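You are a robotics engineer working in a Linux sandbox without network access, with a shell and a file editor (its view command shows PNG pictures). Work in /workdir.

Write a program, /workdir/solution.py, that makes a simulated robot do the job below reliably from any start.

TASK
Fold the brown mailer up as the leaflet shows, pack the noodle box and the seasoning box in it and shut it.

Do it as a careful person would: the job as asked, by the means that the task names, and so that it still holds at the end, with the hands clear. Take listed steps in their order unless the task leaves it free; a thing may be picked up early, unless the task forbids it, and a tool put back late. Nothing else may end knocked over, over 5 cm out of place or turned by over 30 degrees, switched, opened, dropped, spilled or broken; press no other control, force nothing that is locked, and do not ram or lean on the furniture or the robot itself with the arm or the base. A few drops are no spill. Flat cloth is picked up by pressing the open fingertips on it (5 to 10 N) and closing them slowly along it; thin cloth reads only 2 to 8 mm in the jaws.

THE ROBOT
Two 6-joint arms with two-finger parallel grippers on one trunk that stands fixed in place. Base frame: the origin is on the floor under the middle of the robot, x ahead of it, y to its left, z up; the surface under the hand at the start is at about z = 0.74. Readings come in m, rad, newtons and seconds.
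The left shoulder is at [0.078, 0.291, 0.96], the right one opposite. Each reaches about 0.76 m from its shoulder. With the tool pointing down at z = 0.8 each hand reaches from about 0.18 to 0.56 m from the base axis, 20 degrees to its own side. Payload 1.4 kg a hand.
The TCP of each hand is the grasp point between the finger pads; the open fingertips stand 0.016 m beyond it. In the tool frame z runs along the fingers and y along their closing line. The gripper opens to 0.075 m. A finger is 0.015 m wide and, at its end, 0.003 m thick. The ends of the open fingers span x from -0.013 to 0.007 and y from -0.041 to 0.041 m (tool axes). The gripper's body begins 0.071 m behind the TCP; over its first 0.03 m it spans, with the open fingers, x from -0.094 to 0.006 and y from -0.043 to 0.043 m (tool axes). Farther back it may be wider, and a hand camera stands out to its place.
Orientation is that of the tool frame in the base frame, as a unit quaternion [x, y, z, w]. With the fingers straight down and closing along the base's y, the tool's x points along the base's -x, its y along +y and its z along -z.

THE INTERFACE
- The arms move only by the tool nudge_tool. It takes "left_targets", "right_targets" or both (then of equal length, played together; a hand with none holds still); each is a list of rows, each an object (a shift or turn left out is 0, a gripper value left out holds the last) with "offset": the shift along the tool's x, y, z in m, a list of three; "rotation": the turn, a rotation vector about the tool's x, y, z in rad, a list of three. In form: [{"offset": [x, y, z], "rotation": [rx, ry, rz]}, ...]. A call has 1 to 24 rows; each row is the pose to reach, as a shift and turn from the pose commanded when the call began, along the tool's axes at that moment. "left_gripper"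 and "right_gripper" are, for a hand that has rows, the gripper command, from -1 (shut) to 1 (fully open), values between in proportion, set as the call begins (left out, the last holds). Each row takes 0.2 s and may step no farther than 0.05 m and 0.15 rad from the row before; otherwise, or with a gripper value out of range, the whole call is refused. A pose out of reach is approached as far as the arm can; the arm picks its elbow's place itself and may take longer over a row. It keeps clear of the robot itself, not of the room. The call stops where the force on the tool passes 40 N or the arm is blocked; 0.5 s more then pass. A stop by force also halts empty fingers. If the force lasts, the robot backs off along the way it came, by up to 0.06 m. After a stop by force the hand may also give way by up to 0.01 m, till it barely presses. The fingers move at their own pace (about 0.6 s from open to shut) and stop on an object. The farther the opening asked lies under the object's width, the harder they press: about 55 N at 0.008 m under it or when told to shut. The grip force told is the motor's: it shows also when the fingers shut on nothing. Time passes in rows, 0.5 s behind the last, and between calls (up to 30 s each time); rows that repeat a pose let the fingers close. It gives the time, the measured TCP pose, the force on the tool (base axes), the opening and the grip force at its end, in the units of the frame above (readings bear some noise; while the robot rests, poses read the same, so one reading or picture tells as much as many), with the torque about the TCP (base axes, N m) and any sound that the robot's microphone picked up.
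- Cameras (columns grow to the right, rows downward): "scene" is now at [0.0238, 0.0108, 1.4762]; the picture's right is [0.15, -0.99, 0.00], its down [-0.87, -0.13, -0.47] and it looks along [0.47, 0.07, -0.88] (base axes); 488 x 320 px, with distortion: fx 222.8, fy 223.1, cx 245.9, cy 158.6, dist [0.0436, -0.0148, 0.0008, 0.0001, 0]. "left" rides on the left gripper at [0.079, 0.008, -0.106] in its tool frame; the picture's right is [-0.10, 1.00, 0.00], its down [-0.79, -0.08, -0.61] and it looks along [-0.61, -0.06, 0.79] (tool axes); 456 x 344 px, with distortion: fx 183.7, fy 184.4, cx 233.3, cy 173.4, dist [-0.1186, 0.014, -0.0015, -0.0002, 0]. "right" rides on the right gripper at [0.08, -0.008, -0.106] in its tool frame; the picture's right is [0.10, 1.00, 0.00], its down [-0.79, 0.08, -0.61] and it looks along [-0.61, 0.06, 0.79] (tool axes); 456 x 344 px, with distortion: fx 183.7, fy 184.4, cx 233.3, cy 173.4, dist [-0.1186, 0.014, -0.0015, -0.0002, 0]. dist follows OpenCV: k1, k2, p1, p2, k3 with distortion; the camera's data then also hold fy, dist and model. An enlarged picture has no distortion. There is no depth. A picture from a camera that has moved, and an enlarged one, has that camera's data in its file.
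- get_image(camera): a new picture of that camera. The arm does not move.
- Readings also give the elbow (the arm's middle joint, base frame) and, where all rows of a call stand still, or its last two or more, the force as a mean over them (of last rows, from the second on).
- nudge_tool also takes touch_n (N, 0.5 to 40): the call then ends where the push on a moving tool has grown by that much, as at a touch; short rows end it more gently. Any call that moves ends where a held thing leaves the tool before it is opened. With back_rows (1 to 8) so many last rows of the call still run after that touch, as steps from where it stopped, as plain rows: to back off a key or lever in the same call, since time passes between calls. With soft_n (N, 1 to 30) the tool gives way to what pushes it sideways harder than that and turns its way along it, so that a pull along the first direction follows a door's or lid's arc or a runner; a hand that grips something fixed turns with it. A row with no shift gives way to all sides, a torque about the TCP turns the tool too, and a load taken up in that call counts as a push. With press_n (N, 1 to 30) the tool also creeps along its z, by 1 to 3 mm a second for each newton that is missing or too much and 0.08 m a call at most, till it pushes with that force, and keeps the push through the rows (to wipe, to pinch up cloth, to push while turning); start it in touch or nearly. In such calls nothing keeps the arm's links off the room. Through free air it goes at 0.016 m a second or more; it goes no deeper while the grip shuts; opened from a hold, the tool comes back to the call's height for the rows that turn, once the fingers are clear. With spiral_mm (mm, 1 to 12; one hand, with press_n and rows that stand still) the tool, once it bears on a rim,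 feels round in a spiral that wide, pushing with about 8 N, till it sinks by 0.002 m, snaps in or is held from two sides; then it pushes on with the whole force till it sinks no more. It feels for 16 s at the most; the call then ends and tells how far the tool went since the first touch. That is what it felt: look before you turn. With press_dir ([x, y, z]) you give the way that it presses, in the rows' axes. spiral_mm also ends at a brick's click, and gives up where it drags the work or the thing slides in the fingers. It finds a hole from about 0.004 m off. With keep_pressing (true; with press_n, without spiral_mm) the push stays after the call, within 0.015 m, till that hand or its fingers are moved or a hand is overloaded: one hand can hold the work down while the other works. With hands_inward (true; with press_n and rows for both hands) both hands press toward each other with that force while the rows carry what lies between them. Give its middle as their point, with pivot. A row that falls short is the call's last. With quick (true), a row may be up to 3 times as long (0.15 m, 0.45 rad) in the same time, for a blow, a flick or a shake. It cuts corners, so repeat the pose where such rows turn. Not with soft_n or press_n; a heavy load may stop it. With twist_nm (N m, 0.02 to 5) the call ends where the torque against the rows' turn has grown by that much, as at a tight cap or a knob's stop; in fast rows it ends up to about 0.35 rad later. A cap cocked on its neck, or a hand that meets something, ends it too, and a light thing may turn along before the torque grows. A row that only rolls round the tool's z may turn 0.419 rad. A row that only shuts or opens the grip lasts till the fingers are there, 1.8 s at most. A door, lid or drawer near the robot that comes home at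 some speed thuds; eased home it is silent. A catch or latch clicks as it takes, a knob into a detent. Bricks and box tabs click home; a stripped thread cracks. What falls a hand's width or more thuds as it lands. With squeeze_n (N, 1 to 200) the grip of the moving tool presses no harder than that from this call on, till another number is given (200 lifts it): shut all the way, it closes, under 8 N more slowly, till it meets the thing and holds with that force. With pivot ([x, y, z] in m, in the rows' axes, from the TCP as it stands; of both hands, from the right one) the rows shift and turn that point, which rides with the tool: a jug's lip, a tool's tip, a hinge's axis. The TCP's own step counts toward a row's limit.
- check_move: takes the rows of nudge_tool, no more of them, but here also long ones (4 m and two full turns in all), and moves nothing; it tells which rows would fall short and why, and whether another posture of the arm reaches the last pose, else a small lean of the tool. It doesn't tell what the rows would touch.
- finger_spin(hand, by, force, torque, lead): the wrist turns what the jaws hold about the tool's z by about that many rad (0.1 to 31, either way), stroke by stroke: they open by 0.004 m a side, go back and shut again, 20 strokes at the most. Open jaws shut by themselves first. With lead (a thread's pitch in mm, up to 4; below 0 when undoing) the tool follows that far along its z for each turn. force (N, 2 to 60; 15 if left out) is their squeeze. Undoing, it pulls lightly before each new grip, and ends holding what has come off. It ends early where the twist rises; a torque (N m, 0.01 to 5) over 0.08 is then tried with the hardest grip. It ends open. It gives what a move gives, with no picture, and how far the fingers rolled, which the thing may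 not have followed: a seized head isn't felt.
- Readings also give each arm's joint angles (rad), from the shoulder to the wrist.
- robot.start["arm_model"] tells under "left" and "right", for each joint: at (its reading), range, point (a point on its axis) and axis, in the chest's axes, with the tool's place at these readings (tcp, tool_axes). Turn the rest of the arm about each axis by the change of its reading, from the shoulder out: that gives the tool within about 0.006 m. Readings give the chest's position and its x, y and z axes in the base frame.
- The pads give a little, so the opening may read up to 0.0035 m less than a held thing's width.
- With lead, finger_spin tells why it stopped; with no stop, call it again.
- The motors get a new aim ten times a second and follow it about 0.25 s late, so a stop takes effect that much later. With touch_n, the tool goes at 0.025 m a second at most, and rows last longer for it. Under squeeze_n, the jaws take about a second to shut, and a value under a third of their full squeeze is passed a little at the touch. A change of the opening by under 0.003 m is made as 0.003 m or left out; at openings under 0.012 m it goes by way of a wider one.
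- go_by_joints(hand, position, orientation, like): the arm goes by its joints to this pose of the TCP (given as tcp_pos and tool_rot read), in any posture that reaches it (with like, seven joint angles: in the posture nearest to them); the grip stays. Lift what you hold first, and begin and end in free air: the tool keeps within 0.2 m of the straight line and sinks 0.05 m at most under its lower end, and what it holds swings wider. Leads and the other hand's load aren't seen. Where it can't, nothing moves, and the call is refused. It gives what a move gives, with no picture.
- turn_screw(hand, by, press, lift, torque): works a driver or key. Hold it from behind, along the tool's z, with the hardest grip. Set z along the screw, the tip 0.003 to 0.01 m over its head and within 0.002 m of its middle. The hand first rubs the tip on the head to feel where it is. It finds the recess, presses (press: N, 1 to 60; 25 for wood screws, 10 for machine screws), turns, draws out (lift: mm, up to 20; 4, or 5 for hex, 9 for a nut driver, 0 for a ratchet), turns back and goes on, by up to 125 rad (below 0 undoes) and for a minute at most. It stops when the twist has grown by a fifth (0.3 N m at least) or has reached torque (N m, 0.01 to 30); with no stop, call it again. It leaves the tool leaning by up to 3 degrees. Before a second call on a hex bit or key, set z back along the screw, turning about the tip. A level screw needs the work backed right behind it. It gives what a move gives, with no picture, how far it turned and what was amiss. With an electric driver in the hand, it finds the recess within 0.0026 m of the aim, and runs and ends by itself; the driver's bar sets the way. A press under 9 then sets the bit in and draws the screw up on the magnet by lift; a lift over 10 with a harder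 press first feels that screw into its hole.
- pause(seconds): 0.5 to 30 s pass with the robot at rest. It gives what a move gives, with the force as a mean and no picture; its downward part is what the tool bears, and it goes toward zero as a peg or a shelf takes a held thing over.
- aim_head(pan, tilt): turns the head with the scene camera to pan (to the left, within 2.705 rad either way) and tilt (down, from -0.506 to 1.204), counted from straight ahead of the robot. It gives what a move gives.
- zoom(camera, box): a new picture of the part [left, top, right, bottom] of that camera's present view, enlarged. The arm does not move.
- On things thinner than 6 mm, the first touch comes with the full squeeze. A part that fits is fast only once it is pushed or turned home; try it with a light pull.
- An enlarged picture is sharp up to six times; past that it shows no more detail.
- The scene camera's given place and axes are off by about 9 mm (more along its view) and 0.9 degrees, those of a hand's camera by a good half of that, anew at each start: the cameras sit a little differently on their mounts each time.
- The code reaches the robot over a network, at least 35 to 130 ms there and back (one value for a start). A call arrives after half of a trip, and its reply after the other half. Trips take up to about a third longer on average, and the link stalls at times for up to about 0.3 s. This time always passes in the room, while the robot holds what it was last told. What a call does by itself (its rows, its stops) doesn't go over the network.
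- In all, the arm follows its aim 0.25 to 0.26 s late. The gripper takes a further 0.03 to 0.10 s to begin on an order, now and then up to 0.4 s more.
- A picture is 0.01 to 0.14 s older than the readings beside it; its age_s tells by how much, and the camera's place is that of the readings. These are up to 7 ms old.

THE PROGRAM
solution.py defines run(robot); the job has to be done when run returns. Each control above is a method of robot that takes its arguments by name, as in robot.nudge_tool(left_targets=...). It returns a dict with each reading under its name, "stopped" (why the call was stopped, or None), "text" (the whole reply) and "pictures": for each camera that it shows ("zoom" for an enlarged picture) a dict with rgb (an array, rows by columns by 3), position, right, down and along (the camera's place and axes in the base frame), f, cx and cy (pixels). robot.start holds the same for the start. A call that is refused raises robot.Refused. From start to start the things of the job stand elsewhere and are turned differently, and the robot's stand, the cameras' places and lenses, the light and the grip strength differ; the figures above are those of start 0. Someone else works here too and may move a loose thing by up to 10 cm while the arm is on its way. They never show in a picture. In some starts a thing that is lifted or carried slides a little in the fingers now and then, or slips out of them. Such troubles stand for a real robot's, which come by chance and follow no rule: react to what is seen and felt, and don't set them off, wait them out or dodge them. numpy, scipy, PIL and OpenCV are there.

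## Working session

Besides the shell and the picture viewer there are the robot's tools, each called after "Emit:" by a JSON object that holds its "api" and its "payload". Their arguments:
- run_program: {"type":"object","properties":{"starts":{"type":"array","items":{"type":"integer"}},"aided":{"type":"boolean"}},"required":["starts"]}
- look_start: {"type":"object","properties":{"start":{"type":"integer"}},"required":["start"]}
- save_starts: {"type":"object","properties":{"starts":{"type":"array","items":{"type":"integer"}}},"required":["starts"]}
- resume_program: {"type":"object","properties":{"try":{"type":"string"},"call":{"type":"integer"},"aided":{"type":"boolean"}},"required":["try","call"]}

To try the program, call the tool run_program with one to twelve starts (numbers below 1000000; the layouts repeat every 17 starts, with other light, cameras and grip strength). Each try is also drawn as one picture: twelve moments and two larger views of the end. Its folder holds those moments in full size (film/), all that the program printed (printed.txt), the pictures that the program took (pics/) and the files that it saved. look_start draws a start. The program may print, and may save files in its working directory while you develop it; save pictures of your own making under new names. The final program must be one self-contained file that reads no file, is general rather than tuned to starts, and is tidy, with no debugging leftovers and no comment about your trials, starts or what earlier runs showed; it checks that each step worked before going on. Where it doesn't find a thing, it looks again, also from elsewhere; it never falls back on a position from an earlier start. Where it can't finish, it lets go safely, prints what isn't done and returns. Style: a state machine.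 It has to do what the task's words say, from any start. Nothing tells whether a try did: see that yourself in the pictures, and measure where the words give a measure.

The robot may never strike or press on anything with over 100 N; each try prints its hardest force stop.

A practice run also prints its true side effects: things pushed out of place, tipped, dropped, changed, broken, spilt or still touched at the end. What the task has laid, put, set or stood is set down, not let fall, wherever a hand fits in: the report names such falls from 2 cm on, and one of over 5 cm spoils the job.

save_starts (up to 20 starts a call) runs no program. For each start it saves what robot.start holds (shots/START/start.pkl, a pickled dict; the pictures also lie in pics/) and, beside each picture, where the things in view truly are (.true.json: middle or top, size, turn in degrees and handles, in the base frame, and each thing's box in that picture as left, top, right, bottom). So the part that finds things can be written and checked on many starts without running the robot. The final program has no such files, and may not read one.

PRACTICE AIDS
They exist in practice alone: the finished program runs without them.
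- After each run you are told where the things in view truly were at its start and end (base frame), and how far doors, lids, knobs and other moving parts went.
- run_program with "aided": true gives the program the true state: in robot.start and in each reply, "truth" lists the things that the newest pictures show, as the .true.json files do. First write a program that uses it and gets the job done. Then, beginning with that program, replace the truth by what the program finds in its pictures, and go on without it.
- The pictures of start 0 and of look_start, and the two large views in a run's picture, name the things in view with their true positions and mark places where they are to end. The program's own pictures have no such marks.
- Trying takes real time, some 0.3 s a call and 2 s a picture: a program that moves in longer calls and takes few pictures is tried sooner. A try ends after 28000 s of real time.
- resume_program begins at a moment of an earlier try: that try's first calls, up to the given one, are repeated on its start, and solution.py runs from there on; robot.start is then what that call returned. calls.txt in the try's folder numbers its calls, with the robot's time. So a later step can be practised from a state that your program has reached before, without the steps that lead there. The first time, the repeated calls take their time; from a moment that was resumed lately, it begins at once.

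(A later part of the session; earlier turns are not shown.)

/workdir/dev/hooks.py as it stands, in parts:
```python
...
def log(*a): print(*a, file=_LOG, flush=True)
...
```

```bash
cd /workdir; cat > dev/st.sh <<'E'
# st.sh RUN_START STATE [drop regex]: the log of one attempt at a state
cd /workdir; awk -v s="checkpoint $2 call" 'index($0,"== checkpoint")==1{p=index($0,s)>0} p' runs/${1/_/_start}/log.txt | grep -v "anchor\|pan,\|held thing\|${3:-zzzz}" | sed -e 's/[NS]\[[^]]*\] y[-0-9]* t[0-9]* //g' -e 's/ [LR]w=9[0-9]//g' -e 's/ t0 / /' -e 's/  */ /g' -e 's/\[ /[/g' -e 's/\. / /g' -e 's/\.\]/]/g' -e 's/\(y-\?[0-9]*\)\.0/\1/' -e 's/, 74[12]\]/]/' -e 's/ [0-9]*s / /' -e 's/ T=2[0-9]$//' -e 's/(the readings.*//' | cut -c1-170
E
bash dev/st.sh 059_102 shut_lid 'flap [47]'; bash dev/st.sh 059_115 shut_lid 'flap [47]'
```

```text
== checkpoint shut_lid call 659 t 1311 M[381, -2] y-88 
 look#660 0.68 n223 off[-4 1] -0.2 
 look#662 0.97 n269 off[-4 3] -0.6 Lid=-2/-0 T=23/22
#670 flap 106 lead [-0 1 -1] r [0.1 3.6 157.8] P[-1 1 -3] w0 M[381, -2] y-88 Lid=8 T=109
 look#675 0.96 n320 off[-3 2] -0.5 Lid=1/2 T=63/64
 look#677 0.71 n222 off[-4 1] -0.2 
#681 block l [-40.8 63.4 1.9] P[2 -0 -12] w0 M[376, -2] y-86 Lid=2
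 look#682 0.68 n207 off[-4 1] -0.1 
#690 down lead [-1 2 1] r [-38.9 38.7 170.7] P[-1 1 -4] w60 M[376, -2] y-86 Lid=6 T=103
#691 tuck (14, 110) w37 lead [-1 2 1] r [-39.6 15.2 159.7] P[-0 -1 -3] w36 M[376, -2] y-86 Lid=14 T=106
#693 tuck (30, 113) w37 lead [5 4 4] r [-39.7 -8.8 141.4] P[0 1 -2] w36 M[378, 0] y-86 Lid=33 T=101
#694 tuck (50, 115) w37 lead [5 4 4] r [-39.8 -28.7 113.9] P[-0 4 -1] w36 M[379, 0] y-87 Lid=51 T=100
#695 tuck (68, 114) w39 lead [5 4 4] r [-39.6 -36.4 83.9] P[-1 5 -2] w39 M[382, 1] y-87 Lid=69 T=94
#697 lid 69 r [-41.1 -43.8 87 ] P[2 -4 2] w44 M[382, 1] y-87 Lid=70 T=69
#699 lid 72 r [-39.5 -50.7 86.8] P[2 -5 4] w55 M[380, 0] y-86 Lid=71 T=63
#702 lid 80 r [-38.4 -57.1 73 ] P[-1 -0 -4] w54 M[379, 0] y-86 Lid=80 T=63
#705 lid 89 r [-41.9 -53.7 61.3] P[-4 3 -12] w54 M[382, 3] y-87 Lid=87 T=46
#707 pressed r [-42 -50.6 60.3] P[-4 2 -18] w54 M[383, 3] y-87 Lid=87 T=37
#711 let go l [-65.1 84.8 42.4] P[-2 -1 2] w0 M[382, 4] y-87 Lid=54 T=53
 look#715 0.97 n263 off[-4 2] -0.1 Lid=54/54 T=54/53
 look#716 0.76 n243 off[-4 -0] -0.1 F=80/91 Lid=50/54
** Trouble in 'shut the lid': the lid does not stay shut
 look#719 0.82 n241 off[-4 0] -0.2 F=80/91 Lid=35/54 T=21/53
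 look#720 0.84 n270 off[-4 0] -0.2 F=80/91 Lid=30/54 T=12/53/93/94
== checkpoint shut_lid call 616 t 1199 M[380, -9] y-91 
 look#617 0.71 n235 off[-1 4] 0.0 
 look#619 0.94 n249 off[-2 5] -0.2 Lid=-1/0 T=24/24
#627 flap 106 lead [1 3 0] r [-0.9 3.6 158.4] P[-1 2 -3] w0 M[380, -9] y-91 Lid=5 T=110
 look#632 0.98 n283 off[-1 5] -0.2 Lid=1/2 T=63/64
 look#634 0.65 n213 off[-1 4] 0.0 
#638 block l [-41.6 64.7 1.2] P[1 -0 -9] w0 M[375, -9] y-89 t0
 look#639 0.68 n218 off[-2 4] 0.3 
#647 down lead [-1 3 3] r [-38.7 38.2 171.3] P[-1 1 -4] w60 M[375, -9] y-89 Lid=6 T=102
#648 tuck (14, 110) w37 lead [-1 3 3] r [-38.4 14.5 160.5] P[-1 -1 -3] w37 M[375, -9] y-89 Lid=14 T=104
#650 tuck (30, 113) w37 lead [4 5 5] r [-39.2 -8.2 142.8] P[-1 1 -3] w36 M[376, -7] y-89 Lid=32 T=101
#652 tuck (50, 115) w37 lead [4 5 2] r [-40.1 -27.9 112.5] P[-1 3 -3] w37 M[379, -6] y-90 Lid=52 T=100
#653 tuck (68, 114) w39 lead [4 5 2] r [-40.9 -36 84 ] P[-0 3 -0] w40 M[381, -6] y-91 Lid=68 T=95
#655 lid 69 r [-40.7 -44.9 87.4] P[1 -2 -1] w43 M[382, -6] y-91 Lid=70 T=65
#657 lid 72 r [-39.7 -52.2 86 ] P[1 -4 2] w54 M[381, -6] y-90 Lid=72 T=64
#660 lid 80 r [-39.1 -54.8 73.5] P[-0 -1 -1] w54 M[381, -6] y-90 Lid=80 T=64
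#662 lid 89 r [-38.9 -55.4 61.2] P[-4 3 -10] w54 M[382, -6] y-90 Lid=87 T=48
#664 pressed r [-40.6 -53.5 60.2] P[-3 2 -15] w54 M[382, -5] y-90 Lid=87 T=36
#668 let go l [-65.9 84.5 40.9] P[-3 -1 2] w0 M[382, -5] y-90 Lid=54 T=52
 look#672 0.94 n253 off[-2 5] 0.0 Lid=55/54 T=53/52
 look#673 0.70 n246 off[-2 3] -0.1 F=81/91 Lid=44/54
** Trouble in 'shut the lid': the lid does not stay shut
 look#676 0.80 n284 off[-1 3] -0.1 F=81/91 Lid=31/54 T=25/52 Lw=89/92
 look#677 0.80 n284 off[-1 3] -0.1 F=81/91 Lid=31/54 T=24/52 Rw=88/93 Lw=87/92
```

```bash
cd /workdir; bash dev/st.sh 059_111 fold_right_side 'look.*zzz' | head -36 | sed -e 's/ L[fb]e=[0-9]*//g'; echo; bash dev/st.sh 059_112 fold_right_side | head -40 | sed -e 's/ L[fb]e=[0-9]*//g' | grep -v 'look\|under\|beside'; echo; bash dev/st.sh 059_109 fold_right_side | sed -e 's/ L[fb]e=[0-9]*//g' | grep 'top\|close\|held'
```

```text
== checkpoint fold_right_side call 357 t 754 M[391, 3] y-90 
 look#358 0.59 n210 off[-8 2] 0.9 B=89/47 Rbe=95/92/63
 look#360 0.64 n175 off[-8 1] 1.0 B=88/47 Rbe=97/92/63
#362 pinch 2.6 l [-26.8 -61.6 39.4] P[1 1 -2] w3 M[391, 3] y-90 B=47 Rfe=96
 look#364 0.60 n152 off[-8 2] 0.9 B=86/47 Rbe=97/92/63
 look#365 0.61 n157 off[-8 2] 0.9 B=84/47 Rfe=97/96 Rbe=98/92/63
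#367 upright r [124.8 54.9 130.4] P[-0 1 -1] w0 M[391, 3] y-90 B=47 Rfe=96
#370 tilted l [-35.4 -59.4 45.1] P[3 0 -1] w3 M[391, 7, 749] y-90 t4 B=47 Lo=4 Rfe=96
#372 beside 12.0 r [240.9 -36.5 10.6] P[1 1 2] w0 M[391, 7, 749] y-90 t5 B=47 Lo=4 Rfe=96
#373 under r [212.4 -39 6.7] P[-2 2 -0] w0 M[391, 7, 749] y-90 t5 B=47 Lo=4 Rfe=96
#375 raised r [122.6 -41.2 61.9] P[-8 2 -9] w0 M[391, 7] y-89 B=47 Rfe=96 Ro=66
#376 bend ('outer', 1) 96 short 0.5 r [96 -38.3 53.2] P[-4 1 -2] w0 M[391, 7] y-89 B=47 Rfe=96
#377 held r [95.7 -38 53.5] P[-3 1 -1] w0 M[391, 7] y-89 B=47 Rfe=96
 look#381 0.59 n152 off[-8 3] 0.5 B=84/47 Rbe=99/92 Ro=48/49 Rt=2/0 Ri=0/1/63
#384 top 35 r [98.2 -13.2 68 ] P[-8 3 -6] w44 M[391, 6] y-89 B=47 Rbe=95 Rfe=100 Ri=12 Rt=25
#385 top 65 r [89.6 -13.5 59.4] P[-8 3 -9] w44 M[391, 6] y-89 B=48 Rbe=104 Rfe=104 Ri=12 Rt=54
#386 top 92 r [84.2 -10.5 56.5] P[-18 7 -20] w46 M[392, 8] y-89 B=50 Rbe=108 Rfe=138 Ri=12 Rt=60
#387 close 41 r [77.6 1.6 60.9] P[-16 6 -23] w43 M[394, 12] y-87 B=50 Rbe=110 Rfe=155 Ri=12 Rt=61
 !F #388 right [-10.3, -21.4, 25.0]
#388 close 37 r [70.7 11.9 65.5] P[-19 13 -35] w37 M[399, 16] y-84 B=51 Rbe=111 Rfe=156 Ri=15 Rt=62
 !! #389 stopped in row 3 (right hand): the force on the tool passed its limit at 43 N 
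** Trouble in 'fold the right side': a move was cut short: stopped in row 3 (right hand): the force on the tool passed its limit at 43 N 
 look#396 0.60 n150 off[-8 1] 0.5 B=82/51 Rbe=96/92 Ro=63/61 Rt=25/35 Ri=13/4/63
 left [0 -0.3 0.2 0.4 0.5 0.2] stops so far: 1, the hardest at 43 N
 right [-0.2 -0.3 0.1 -0.5 -0.7 -0.5] stops so far: 1, the hardest at 43 N
 look#401 0.56 n204 off[-8 2] 1.0 B=82/51 Ro=52/60 Rt=27/35 Ri=10/4/63

== checkpoint fold_right_side call 347 t 706 M[371, 4] y-91 
#352 pinch 2.7 l [-25.9 -61.5 41.1] P[1 1 -1] w3 M[370, 3] y-91 B=70 Rfe=96
#357 tilted l [-32.8 -58.5 47.4] P[-1 -0 3] w3 M[370, 6, 750] y-90 t5 B=70 Lo=5 Rfe=96
#362 raised r [122.5 -42.5 62.4] P[-9 3 -11] w0 M[370, 6] y-90 B=70 Rfe=96 Ro=67
#363 bend ('outer', 1) 96 short 0.8 r [96.3 -38.2 53.2] P[-4 0 -2] w0 M[370, 6] y-90 B=70 Rfe=96
#364 held r [96.6 -37.9 52.3] P[-3 0 -1] w0 M[370, 5] y-90 B=70 Rfe=96
#371 top 35 r [97.9 -14.2 68 ] P[-7 3 -5] w43 M[370, 4] y-90 B=70 Rbe=94 Rfe=99 Ri=12 Rt=26
#372 top 65 r [89.2 -13.6 59 ] P[-7 3 -8] w44 M[370, 4] y-90 B=70 Rbe=99 Rfe=100 Ri=12 Rt=54
#373 top 92 r [87 -12.8 49.8] P[-15 6 -15] w44 M[370, 4] y-90 B=71 Rbe=100 Rfe=113 Ri=43 Rt=53
#374 close 41 r [83.6 -10.6 46.5] P[-13 5 -16] w42 M[371, 5] y-90 B=70 Rbe=97 Rfe=114 Ri=71 Rt=42
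#375 close 37 r [81.2 -9.1 42.9] P[-11 7 -17] w38 M[371, 6] y-90 B=71 Rbe=94 Rfe=111 Ri=94 Rt=31
#376 close 33 r [80 -7.8 41 ] P[-6 6 -12] w36 M[371, 6] y-89 B=71 Rbe=93 Rfe=106 Ri=105 Rt=26
 !F #377 right [-15.6, -14.2, 25.6]
#377 close 29 r [78.2 -1.3 38.7] P[-6 7 -15] w37 M[374, 8] y-88 B=71 Rfe=103 Ri=109 Rt=25
 !! #378 stopped in row 2 (right hand): the force on the tool passed its limit at 40 N 
** Trouble in 'fold the right side': a move was cut short: stopped in row 2 (right hand): the force on the tool passed its limit at 40 N 
 left [0 0.5 -0.1 -0 0.1 0.4] stops so far: 2, the hardest at 40 N
 right [0 -0.4 0.2 0.2 -0.4 -0.5] stops so far: 2, the hardest at 40 N

#386 held r [96.5 -37.6 52.6] P[-3 1 0] w0 M[385, -1] y-91 B=87 Rbe=94 Rfe=96
#393 top 35 r [96.2 -12.7 70.5] P[-2 1 -2] w44 M[385, -1] y-91 B=87 Rbe=94 Rfe=96 Ri=12 Rt=27
#394 top 65 r [88.5 -12.3 61.2] P[-6 2 -8] w44 M[385, -1] y-91 B=87 Rbe=94 Rfe=96 Ri=12 Rt=54
#395 top 92 r [88.2 -12.1 46 ] P[-6 1 -7] w44 M[385, -1] y-91 B=87 Rbe=95 Rfe=96 Ri=10
#396 close 41 r [85.4 -11.5 42.9] P[-10 4 -11] w41 M[385, -1] y-91 B=87 Rbe=95 Rfe=96 Ri=14 Rt=99
#398 close 37 r [83.8 -11.7 37.7] P[-4 1 -4] w36 M[385, -1] y-91 B=87 Rbe=94 Rfe=96 Ri=33 Rt=99
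#400 close 33 r [83.5 -12.8 35 ] P[-6 4 -7] w32 M[385, -1] y-90 B=87 Rbe=94 Rfe=95 Ri=42 Rt=99
#402 close 29 r [85.3 -11.5 29.3] P[-6 7 -8] w29 M[385, -2] y-90 B=87 Rbe=93 Rfe=95 Ri=52 Rt=99
```

```bash
cd /workdir && ls && wc -l src/*
```

```text
dev
log.txt
pics
runs
shots
solution.py
src
start0
   114 src/a_geom.py
   252 src/b_arm.py
   133 src/c_model.py
   151 src/d_body.py
   160 src/e_vision.py
    61 src/f_calib.py
   120 src/g_survey.py
   225 src/h_work.py
   190 src/i_place.py
   146 src/j_fold.py
   288 src/k_steps.py
   195 src/l_shut.py
    91 src/m_job.py
  2126 total
```

```bash
cd /workdir && cat src/a_geom.py src/b_arm.py src/c_model.py
```

```text
"""Folds a roll-end mailer, packs the noodle box and the seasoning box in it and shuts it.

Lengths are in mm, hinge angles in degrees, poses 4 x 4 matrices. A hand's pose is that of the
point between the ends of its fingers. The mailer's frame lies on the table under the middle of
its base, with x along the base, y toward the lid and z up.
"""
import re

import cv2
import numpy as np
from scipy.ndimage import map_coordinates
from scipy.optimize import least_squares
from scipy.spatial import ConvexHull
from scipy.spatial.transform import Rotation

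# ---------------------------------------------------------------- geometry

EX, EY, EZ = np.eye(3)
TABLE = 740.0


def vec(*values):
    return np.array(values, float)


def unit(v):
    v = np.asarray(v, float)
    return v / np.linalg.norm(v, axis=-1, keepdims=True)


def sin(degrees):
    return np.sin(np.radians(degrees))


def cos(degrees):
    return np.cos(np.radians(degrees))


def wrap(degrees):
    return (degrees + 180) % 360 - 180


def rotation(w):
    """Matrix of the rotation vector w (rad)."""
    return cv2.Rodrigues(np.asarray(w, float))[0]


def rotation_vector(R):
    return Rotation.from_matrix(R[:3, :3]).as_rotvec()


def pose(p=(0, 0, 0), R=None):
    T = np.eye(4)
    T[:3, 3] = p
    if R is not None:
        T[:3, :3] = R
    return T


def shift(x=0.0, y=0.0, z=0.0):
    return pose((x, y, z))


def turn(axis, degrees, about=(0, 0, 0)):
    R = rotation(unit(axis) * np.radians(degrees))
    return pose(about - R @ np.asarray(about, float), R)


def placed(x, y, yaw):
    """A frame that lies on the table."""
    return shift(x, y, TABLE) @ turn(EZ, yaw)


def yaw_of(T):
    return np.degrees(np.arctan2(T[1, 0], T[0, 0]))


def inverse(T):
    return pose(-T[:3, :3].T @ T[:3, 3], T[:3, :3].T)


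def apply(T, points):
    return np.asarray(points, float) @ T[:3, :3].T + T[:3, 3]


def twist(x):
    return pose(x[:3], rotation(x[3:]))


def untwist(T):
    return np.r_[T[:3, 3], rotation_vector(T)]


def between(A, B, t):
    w = rotation_vector(A[:3, :3].T @ B[:3, :3])
    return pose(A[:3, 3] + t * (B[:3, 3] - A[:3, 3]), A[:3, :3] @ rotation(w * t))


def apart(A, B):
    """Distance (mm) and angle (degrees) between two poses."""
    x = untwist(inverse(A) @ B)
    return np.linalg.norm(x[:3]), np.degrees(np.linalg.norm(x[3:]))


def hand(at, pointing, camera):
    """Pose of a hand with its fingers along `pointing` and its camera on the side `camera`."""
    z = unit(pointing)
    x = unit(camera - z * np.dot(camera, z))
    return pose(at, np.column_stack([x, np.cross(z, x), z]))


class Trouble(Exception):
    """A step has not gone as it should."""


# ---------------------------------------------------------------- arms

JOINT_LOW = vec(-2.58, -1.535, 0.035, -1.535, 0.035, -2.059)
JOINT_HIGH = vec(3.01, 2.059, 3.054, 1.535, 3.106, 2.059)
JOINT_STIFFNESS = vec(270, 330, 230, 19, 17.5, 14)
JOINT_FLEX = vec(0.0006, 0.0006, 0.0006, 0.009, 0.009, 0.009)
JOINT_FRICTION = vec(0.7, 2.2, 1.6, 0.18, 0.14, 0.14)
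UPPER_ARM, FOREARM, WRIST_LINK = 264.0, vec(245, 0, 60), 74.0
WRIST_TO_TIP = vec(44, 0, 182.3)
TIP_TO_TCP = shift(z=-16)
FINGERS_DOWN = np.diag([-1.0, 1.0, -1.0])
FULL_WIDTH = 75.0
CALL_ROWS = 24
WORK_CENTRE = shift(370, 0, 780)


def about_x(a):
    c, s = np.cos(a), np.sin(a)
    return np.array([[1, 0, 0], [0, c, -s], [0, s, c]])


def about_y(a):
    c, s = np.cos(a), np.sin(a)
    return np.array([[c, 0, s], [0, 1, 0], [-s, 0, c]])


def about_z(a):
    c, s = np.cos(a), np.sin(a)
    return np.array([[c, -s, 0], [s, c, 0], [0, 0, 1]])


class Arm:
    """Kinematics of one arm, as its motors read and as it truly stands.

    `errors` holds the offsets of the six joints, of the arm's base and of the hand's camera.
    """

    def __init__(self, name):
        self.name = name
        self.side = 1.0 if name == "left" else -1.0
        self.base = vec(60, 300 * self.side, 960)
        self.errors = np.zeros(18)
        self.joints = self.posture = self.aimed = self.force = self.width = None
        self.mount = self.ends = self.taken_at = None
        self.load = []
        self.adrift = False

    def links(self, q):
        """Frames of the upper arm, the forearm, the wrist link and the hand."""
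        s = self.side
        swing = about_z(-s * q[0])
        upper = pose(self.base + 20 * swing[:, 0], swing @ about_y(q[1]))
        fore = pose(apply(upper, UPPER_ARM * EZ), swing @ about_y(q[1] + q[2] - np.pi / 2))
        wrist = pose(apply(fore, FOREARM), swing @ about_y(q[1] + q[2] + q[3] - np.pi))
        R = wrist[:3, :3] @ about_x(s * (q[4] - np.pi / 2)) @ about_z(s * q[5]) @ FINGERS_DOWN
        return upper, fore, wrist, pose(apply(wrist, -WRIST_LINK * EZ) + R @ WRIST_TO_TIP, R)

    def forward(self, q):
        return self.links(q)[3]

    def backward(self, T):
        """Joint angles for a pose, and by how much the arm could stretch further (mm)."""
        s, R = self.side, T[:3, :3]
        w = T[:3, 3] - R @ WRIST_TO_TIP - self.base
        azimuth = np.arctan2(w[1], w[0])
        M = about_z(-azimuth) @ R @ FINGERS_DOWN
        pitch = np.arctan2(M[0, 2], M[2, 2])
        lean = np.arcsin(np.clip(-M[1, 2], -1, 1))
        roll = np.arctan2(M[1, 0], M[1, 1])
        x = np.hypot(w[0], w[1]) - 20 + WRIST_LINK * np.sin(pitch)
        z = w[2] + WRIST_LINK * np.cos(pitch)
        a, b, d = UPPER_ARM, np.hypot(FOREARM[0], FOREARM[2]), np.hypot(x, z)
        bend = np.arccos(np.clip((d * d - a * a - b * b) / (2 * a * b), -1, 1))
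        q1 = np.arctan2(x, z) - np.arctan2(b * np.sin(bend), a + b * np.cos(bend))
        q2 = bend + np.arctan2(FOREARM[2], FOREARM[0])
        q3 = (pitch - q1 - q2) % (2 * np.pi) - np.pi
        return vec(-s * azimuth, q1, q2, q3, s * lean + np.pi / 2, s * roll), a + b - d

    def base_error(self, errors=None):
        errors = self.errors if errors is None else errors
        return WORK_CENTRE @ twist(errors[6:12]) @ inverse(WORK_CENTRE)

    def true_pose(self, q, errors=None):
        errors = self.errors if errors is None else errors
        return self.base_error(errors) @ self.forward(q + errors[:6])

    def camera_pose(self, q, errors=None):
        errors = self.errors if errors is None else errors
        return self.true_pose(q, errors) @ self.mount @ twist(errors[12:])

    def solve(self, T):
        """Joint readings at which the hand truly has the pose T, and their margin (rad)."""
        q, spare = self.backward(inverse(self.base_error()) @ T)
        q = q - self.errors[:6]
        return q, min((q - JOINT_LOW).min(), (JOINT_HIGH - q).min(), spare / 100)

    def margin(self, poses):
        return min(self.solve(T)[1] for T in poses)

    def bridge(self, start, goal):
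        """Rows of joint angles on the straight line after `start`, as few as the limit on a row allows."""
        count = 1
        while True:
            rows = list(np.linspace(start, goal, count + 1))
            poses = [self.forward(q) for q in rows]
            worst = (np.array([apart(A, B) for A, B in zip(poses, poses[1:])]) / (44, 8)).max()
            if worst <= 1:
                return rows[1:]
            count = max(count + 1, int(count * worst))

    def levers(self, q):
        """The torque (N m) on each joint for each newton at the fingers' end."""
        here = self.true_pose(q)[:3, 3]
        return np.array([self.true_pose(q + d)[:3, 3] - here for d in 1e-3 * np.eye(6)])

    def pushing(self, T, force):
        """The pose to command so that the soft arm stands at T while it pushes with this force (N)."""
        q = self.solve(T)[0]
        return self.true_pose(q + self.levers(q) @ force * (1 / JOINT_STIFFNESS + JOINT_FLEX))

    @property
    def push(self):
        """The force with which the fingers' end pushes, as told by how far the joints give."""
        torques = JOINT_STIFFNESS * (self.aimed - self.joints) / JOINT_FRICTION
        return np.linalg.lstsq(self.levers(self.joints) / JOINT_FRICTION[:, None], torques, rcond=None)[0]

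    @property
    def pose(self):
        return self.true_pose(self.joints - JOINT_FLEX * JOINT_STIFFNESS * (self.aimed - self.joints))

    @property
    def aim(self):
        return self.true_pose(self.aimed)


def evened(tracks):
    """The same lists, the shorter ones filled up with their last entry."""
    count = max(len(rows) for rows in tracks.values())
    return {arm: (list(rows) + [rows[-1]] * count)[:count] for arm, rows in tracks.items()}


class Rig:
    """The robot's controls, in true poses."""

    def __init__(self, robot):
        self.robot = robot
        self.left, self.right = self.arms = Arm("left"), Arm("right")
        self.clicks = 0
        self.read(robot.start)
        self.settle(self.arms)

    def settle(self, arms):
        """After a stop, as at the start, these arms are told to be about where they are."""
        for arm in arms:
            arm.aimed, arm.adrift = arm.joints, True

    def anchor(self, arm):
        """Names the arm's aim outright, so that later steps count from a known command again."""
        T = arm.forward(arm.aimed) @ TIP_TO_TCP
        log("anchor", arm.name, np.degrees(arm.aimed - arm.joints))
        self.read(self.robot.go_by_joints(hand=arm.name, position=(T[:3, 3] / 1000).tolist(), like=arm.posture,
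                                          orientation=Rotation.from_matrix(T[:3, :3]).as_quat().tolist()))
        log("      ", arm.name, np.degrees(arm.aimed - arm.joints), self.robot.last["text"][-200:].split("\n")[-1])
        arm.adrift = False

    def other(self, arm):
        return self.right if arm is self.left else self.left

    def read(self, reply):
        for arm in self.arms:
            R = Rotation.from_quat(reply[arm.name + "_tool_rot"]).as_matrix()
            tcp = pose(1000 * np.asarray(reply[arm.name + "_tcp_pos"]), R)
            arm.joints = arm.backward(tcp @ inverse(TIP_TO_TCP))[0]
            arm.posture = [float(angle) for angle in reply[arm.name + "_joint angles"]]
            arm.force = np.asarray(reply[arm.name + "_contact_force"], float)
            arm.width = 1000 * reply[arm.name + "_gripper_width"]
        self.clicks += "".join(re.findall(r"heard:.*", reply["text"])).count("click")
        return reply

    def play(self, tracks, widths=None, **options):
        """Runs rows of joint angles ({arm: rows}) to their end.

        A stop because card has sprung from the fingers lets both arms go slack; they are then taken on again.
        """
        tracks = evened(tracks)
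        while any(tracks.values()):
            call = dict(options)
            for arm, rows in tracks.items():
                origin = inverse(arm.forward(arm.aimed) @ TIP_TO_TCP)
                steps = [untwist(origin @ arm.forward(q) @ TIP_TO_TCP) for q in rows[:CALL_ROWS]]
                call[arm.name + "_targets"] = [
                    {"offset": (x[:3] / 1000).tolist(), "rotation": x[3:].tolist()} for x in steps]
                if widths and arm in widths:
                    call[arm.name + "_gripper"] = float(np.clip(2 * widths[arm] / FULL_WIDTH - 1, -1, 1))
            reply = self.read(self.robot.nudge_tool(**call))
            emptied = re.search(r"row (\d+).*left the tool", reply["stopped"] or "")
            if emptied and not any(arm.load for arm in self.arms):
                rest = {arm: tracks.get(arm, [arm.aimed] * CALL_ROWS)[int(emptied[1]) - 1:] for arm in self.arms}
                self.settle(self.arms)
                back = evened({arm: arm.bridge(arm.aimed, rows[0]) for arm, rows in rest.items()})
                tracks = evened({arm: back[arm] + rows[1:] * (arm in tracks) for arm, rows in rest.items()})
            elif reply["stopped"] or "short by" in reply["text"]:
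                self.settle(self.arms if reply["stopped"] else tracks)
                raise Trouble("a move was cut short: %s" % (reply["stopped"] or "out of reach"))
            else:
                for arm, rows in tracks.items():
                    arm.aimed, tracks[arm] = rows[:CALL_ROWS][-1], rows[CALL_ROWS:]

    def rows(self, ways, step=40.0, swing=7.5):
        """Joint rows along straight lines through the poses in {arm: poses}, played together."""
        count = max(len(way) for way in ways.values())
        ways = {arm: [arm.aim] + way for arm, way in evened(ways).items()}
        tracks = {arm: [] for arm in ways}
        for i in range(count):
            gaps = np.array([apart(way[i], way[i + 1]) for way in ways.values()])
            n = max(1, int(np.ceil((gaps / (step, swing)).max())))
            for arm, way in ways.items():
                for k in range(1, n + 1):
                    q, margin = arm.solve(between(way[i], way[i + 1], k / n))
                    if margin < 0:
                        raise Trouble("a pose lies out of the %s arm's reach" % arm.name)
                    tracks[arm].append(q)
        return tracks

    def move(self, ways, widths=None, step=40.0, swing=7.5, rest=0, **options):
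        tracks = self.rows(ways, step, swing)
        self.play({arm: rows + rows[-1:] * rest for arm, rows in tracks.items()}, widths, **options)

    def steer(self, arm, way, lead=(0, 0, 0), **options):
        """Goes through (pose, force) pairs and makes up for what the soft arm falls short of the last.

        `lead` is added to the commands; it is returned as it has grown.
        """
        lead = vec(*lead)
        self.move({arm: [pose(lead) @ arm.pushing(T, force) for T, force in way]}, rest=1, **options)
        for _ in range(2):
            miss = way[-1][0][:3, 3] - arm.pose[:3, 3]
            if np.linalg.norm(miss) < 2 or np.linalg.norm(arm.push) > 16:
                break
            lead += 0.8 * miss.clip(-8, 8)
            self.move({arm: [pose(lead) @ arm.pushing(*way[-1])]}, rest=1)
        return lead

    def sweep(self, arm, way, width=None, rest=0):
        """Goes through these joint angles on straight lines of the joints."""
        rows = [q for a, b in zip([arm.aimed] + way, way) for q in arm.bridge(a, b)]
        self.play({arm: rows + rows[-1:] * rest}, None if width is None else {arm: width})

    def grip(self, widths, rows=3, **options):
        self.play({arm: [arm.aimed] * rows for arm in widths}, widths, **options)


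# ---------------------------------------------------------------- the mailer

CARD = 3.0
WALL_Y, SIDE_X, EAR_X, WING_X = 59.0, 98.0, 95.0, 87.3
TOP_X, INNER_X, LID_Y, FLAP_Y = 161.4, 168.2, 122.0, 237.0


class Panel:
    """A flat part of the blank: its outline and the crease by which it hangs on its parent."""

    def __init__(self, parent, pivot, outward, outline, holes=()):
        self.parent = parent
        self.pivot = vec(*pivot, CARD / 2)
        self.outward = vec(*outward, 0)
        self.axis = np.cross(self.outward, EZ)
        outline = np.array(outline, float)
        if cv2.contourArea(outline.astype(np.float32), True) < 0:
            outline = outline[::-1]
        self.outline = outline
        hull = cv2.convexHull(outline.astype(np.float32))[:, 0].astype(float)
        along = unit(np.roll(hull, -1, 0) - hull)
        self.sides = np.column_stack([along[:, 1], -along[:, 0]])
        self.limits = (self.sides * hull).sum(1)
        self.points, self.normals = self.sample(outline)
        self.holes = [self.sample(np.array(hole, float)) for hole in holes]

    @staticmethod
    def sample(outline, spacing=5.0):
        """Points along the straight edges of an outline, with their outward normals."""
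        points, normals = [], []
        for a, b in zip(outline, np.roll(outline, -1, 0)):
            length = np.linalg.norm(b - a)
            if length > 9:
                t = (b - a) / length
                for u in np.linspace(2.5, length - 2.5, max(2, int(length / spacing))):
                    points.append((*(a + t * u), CARD / 2))
                    normals.append((t[1], -t[0], 0))
        return np.array(points), np.array(normals)

    def outside(self, points):
        """How far points of the blank's plane lie outside the panel (below 0: inside)."""
        return (points[..., :2] @ self.sides.T - self.limits).max(-1)


def mirrored(half):
    return half + [(-x, y) for x, y in half[::-1]]


def make_panels():
    panels = {
        "base": Panel(None, (0, 0), (0, 1), mirrored([(SIDE_X, -WALL_Y), (SIDE_X, WALL_Y)])),
        "front": Panel("base", (0, -WALL_Y), (0, -1), mirrored(
            [(5, -112.5), (9.5, -117), (10.4, -121), (EAR_X, -121), (EAR_X, -WALL_Y)])),
        "back": Panel("base", (0, WALL_Y), (0, 1), mirrored([(EAR_X, WALL_Y), (EAR_X, LID_Y)])),
        "lid": Panel("back", (0, LID_Y), (0, 1), mirrored([(WING_X, LID_Y), (WING_X, FLAP_Y)])),
        "flap": Panel("lid", (0, FLAP_Y), (0, 1), mirrored(
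            [(82.3, FLAP_Y), (82.4, 271.3), (78.4, 284.4), (69.8, 291.2), (60, 293.6)])),
    }
    ear = [(EAR_X, 62.2), (145.2, 62.2), (149.3, 66.2), (149.3, 103.7), (124.8, 117.4), (EAR_X, 119.7)]
    inner = [(INNER_X, 55.9), (228, 52.8), (228, 40.5), (231, 39), (231, 23.5), (228, 22)]
    sided = {
        "front ear": ("front", EAR_X, [(x, -y) for x, y in ear]),
        "back ear": ("back", EAR_X, ear),
        "outer": ("base", SIDE_X, [(SIDE_X, -59.7), (TOP_X, -59.7), (TOP_X, 59.7), (SIDE_X, 59.7)]),
        "top": ("outer", TOP_X, [(TOP_X, -56.2), (INNER_X, -55.9), (INNER_X, 55.9), (TOP_X, 56.2)]),
        "inner": ("top", INNER_X, inner + [(x, -y) for x, y in inner[::-1]]),
        "wing": ("lid", WING_X, [(WING_X, 124.5), (102, 129), (115, 138), (128.5, 153.5), (140.7, 173.6),
                                 (140.9, 210.5), (WING_X, 229.9)]),
    }
    for s in (1, -1):
        for name, (parent, x, outline) in sided.items():
            parent = (parent, s) if parent in sided else parent
            panels[name, s] = Panel(parent, (s * x, 0), (s, 0), [(s * x, y) for x, y in outline])
    return panels


PANELS = make_panels()
NAMES = list(PANELS)
HINGES = NAMES[1:]


def cut_edges(name):
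    """Which points on a panel's outline lie on a cut edge, not on a crease."""
    points, cut = PANELS[name].points, True
    for hinge in HINGES:
        if name in (hinge, PANELS[hinge].parent):
            cut &= abs((points - PANELS[hinge].pivot) @ PANELS[hinge].outward) > 1
    return cut


CUT = np.concatenate([cut_edges(name) for name in NAMES])


def hangs_on(name, hinge):
    return name is not None and (name == hinge or hangs_on(PANELS[name].parent, hinge))


class Mailer:
    """Where the mailer lies and how far each crease is folded."""

    def __init__(self, frame, angles=None):
        self.frame = frame
        self.angles = dict(angles or dict.fromkeys(HINGES, 0.0))

    def changed(self, angles=None, frame=None):
        return Mailer(self.frame if frame is None else frame, {**self.angles, **(angles or {})})

    def frames(self):
        """For each panel, the pose that takes points of the flat blank to where they are."""
        frames = {"base": self.frame}
        for name in HINGES:
            panel = PANELS[name]
            frames[name] = frames[panel.parent] @ turn(panel.axis, self.angles[name], panel.pivot)
        return frames

    def corners(self):
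        frames = self.frames()
        return np.vstack([apply(frames[n], np.insert(p.outline, 2, CARD / 2, 1)) for n, p in PANELS.items()])


def cast(frames, eye, points):
    """For rays from the eye through points: the first panel hit (-1: none) and how far along."""
    nearest, hit = np.full(len(points), np.inf), np.full(len(points), -1)
    for i, (name, panel) in enumerate(PANELS.items()):
        back = inverse(frames[name])
        origin = apply(back, eye)
        rays = apply(back, points) - origin
        t = (CARD / 2 - origin[2]) / np.where(abs(rays[:, 2]) < 1e-6, 1e-6, rays[:, 2])
        closer = (t > 0) & (t < nearest) & (panel.outside(origin + rays * t[:, None]) < 0.3)
        nearest[closer], hit[closer] = t[closer], i
    return hit, nearest
```

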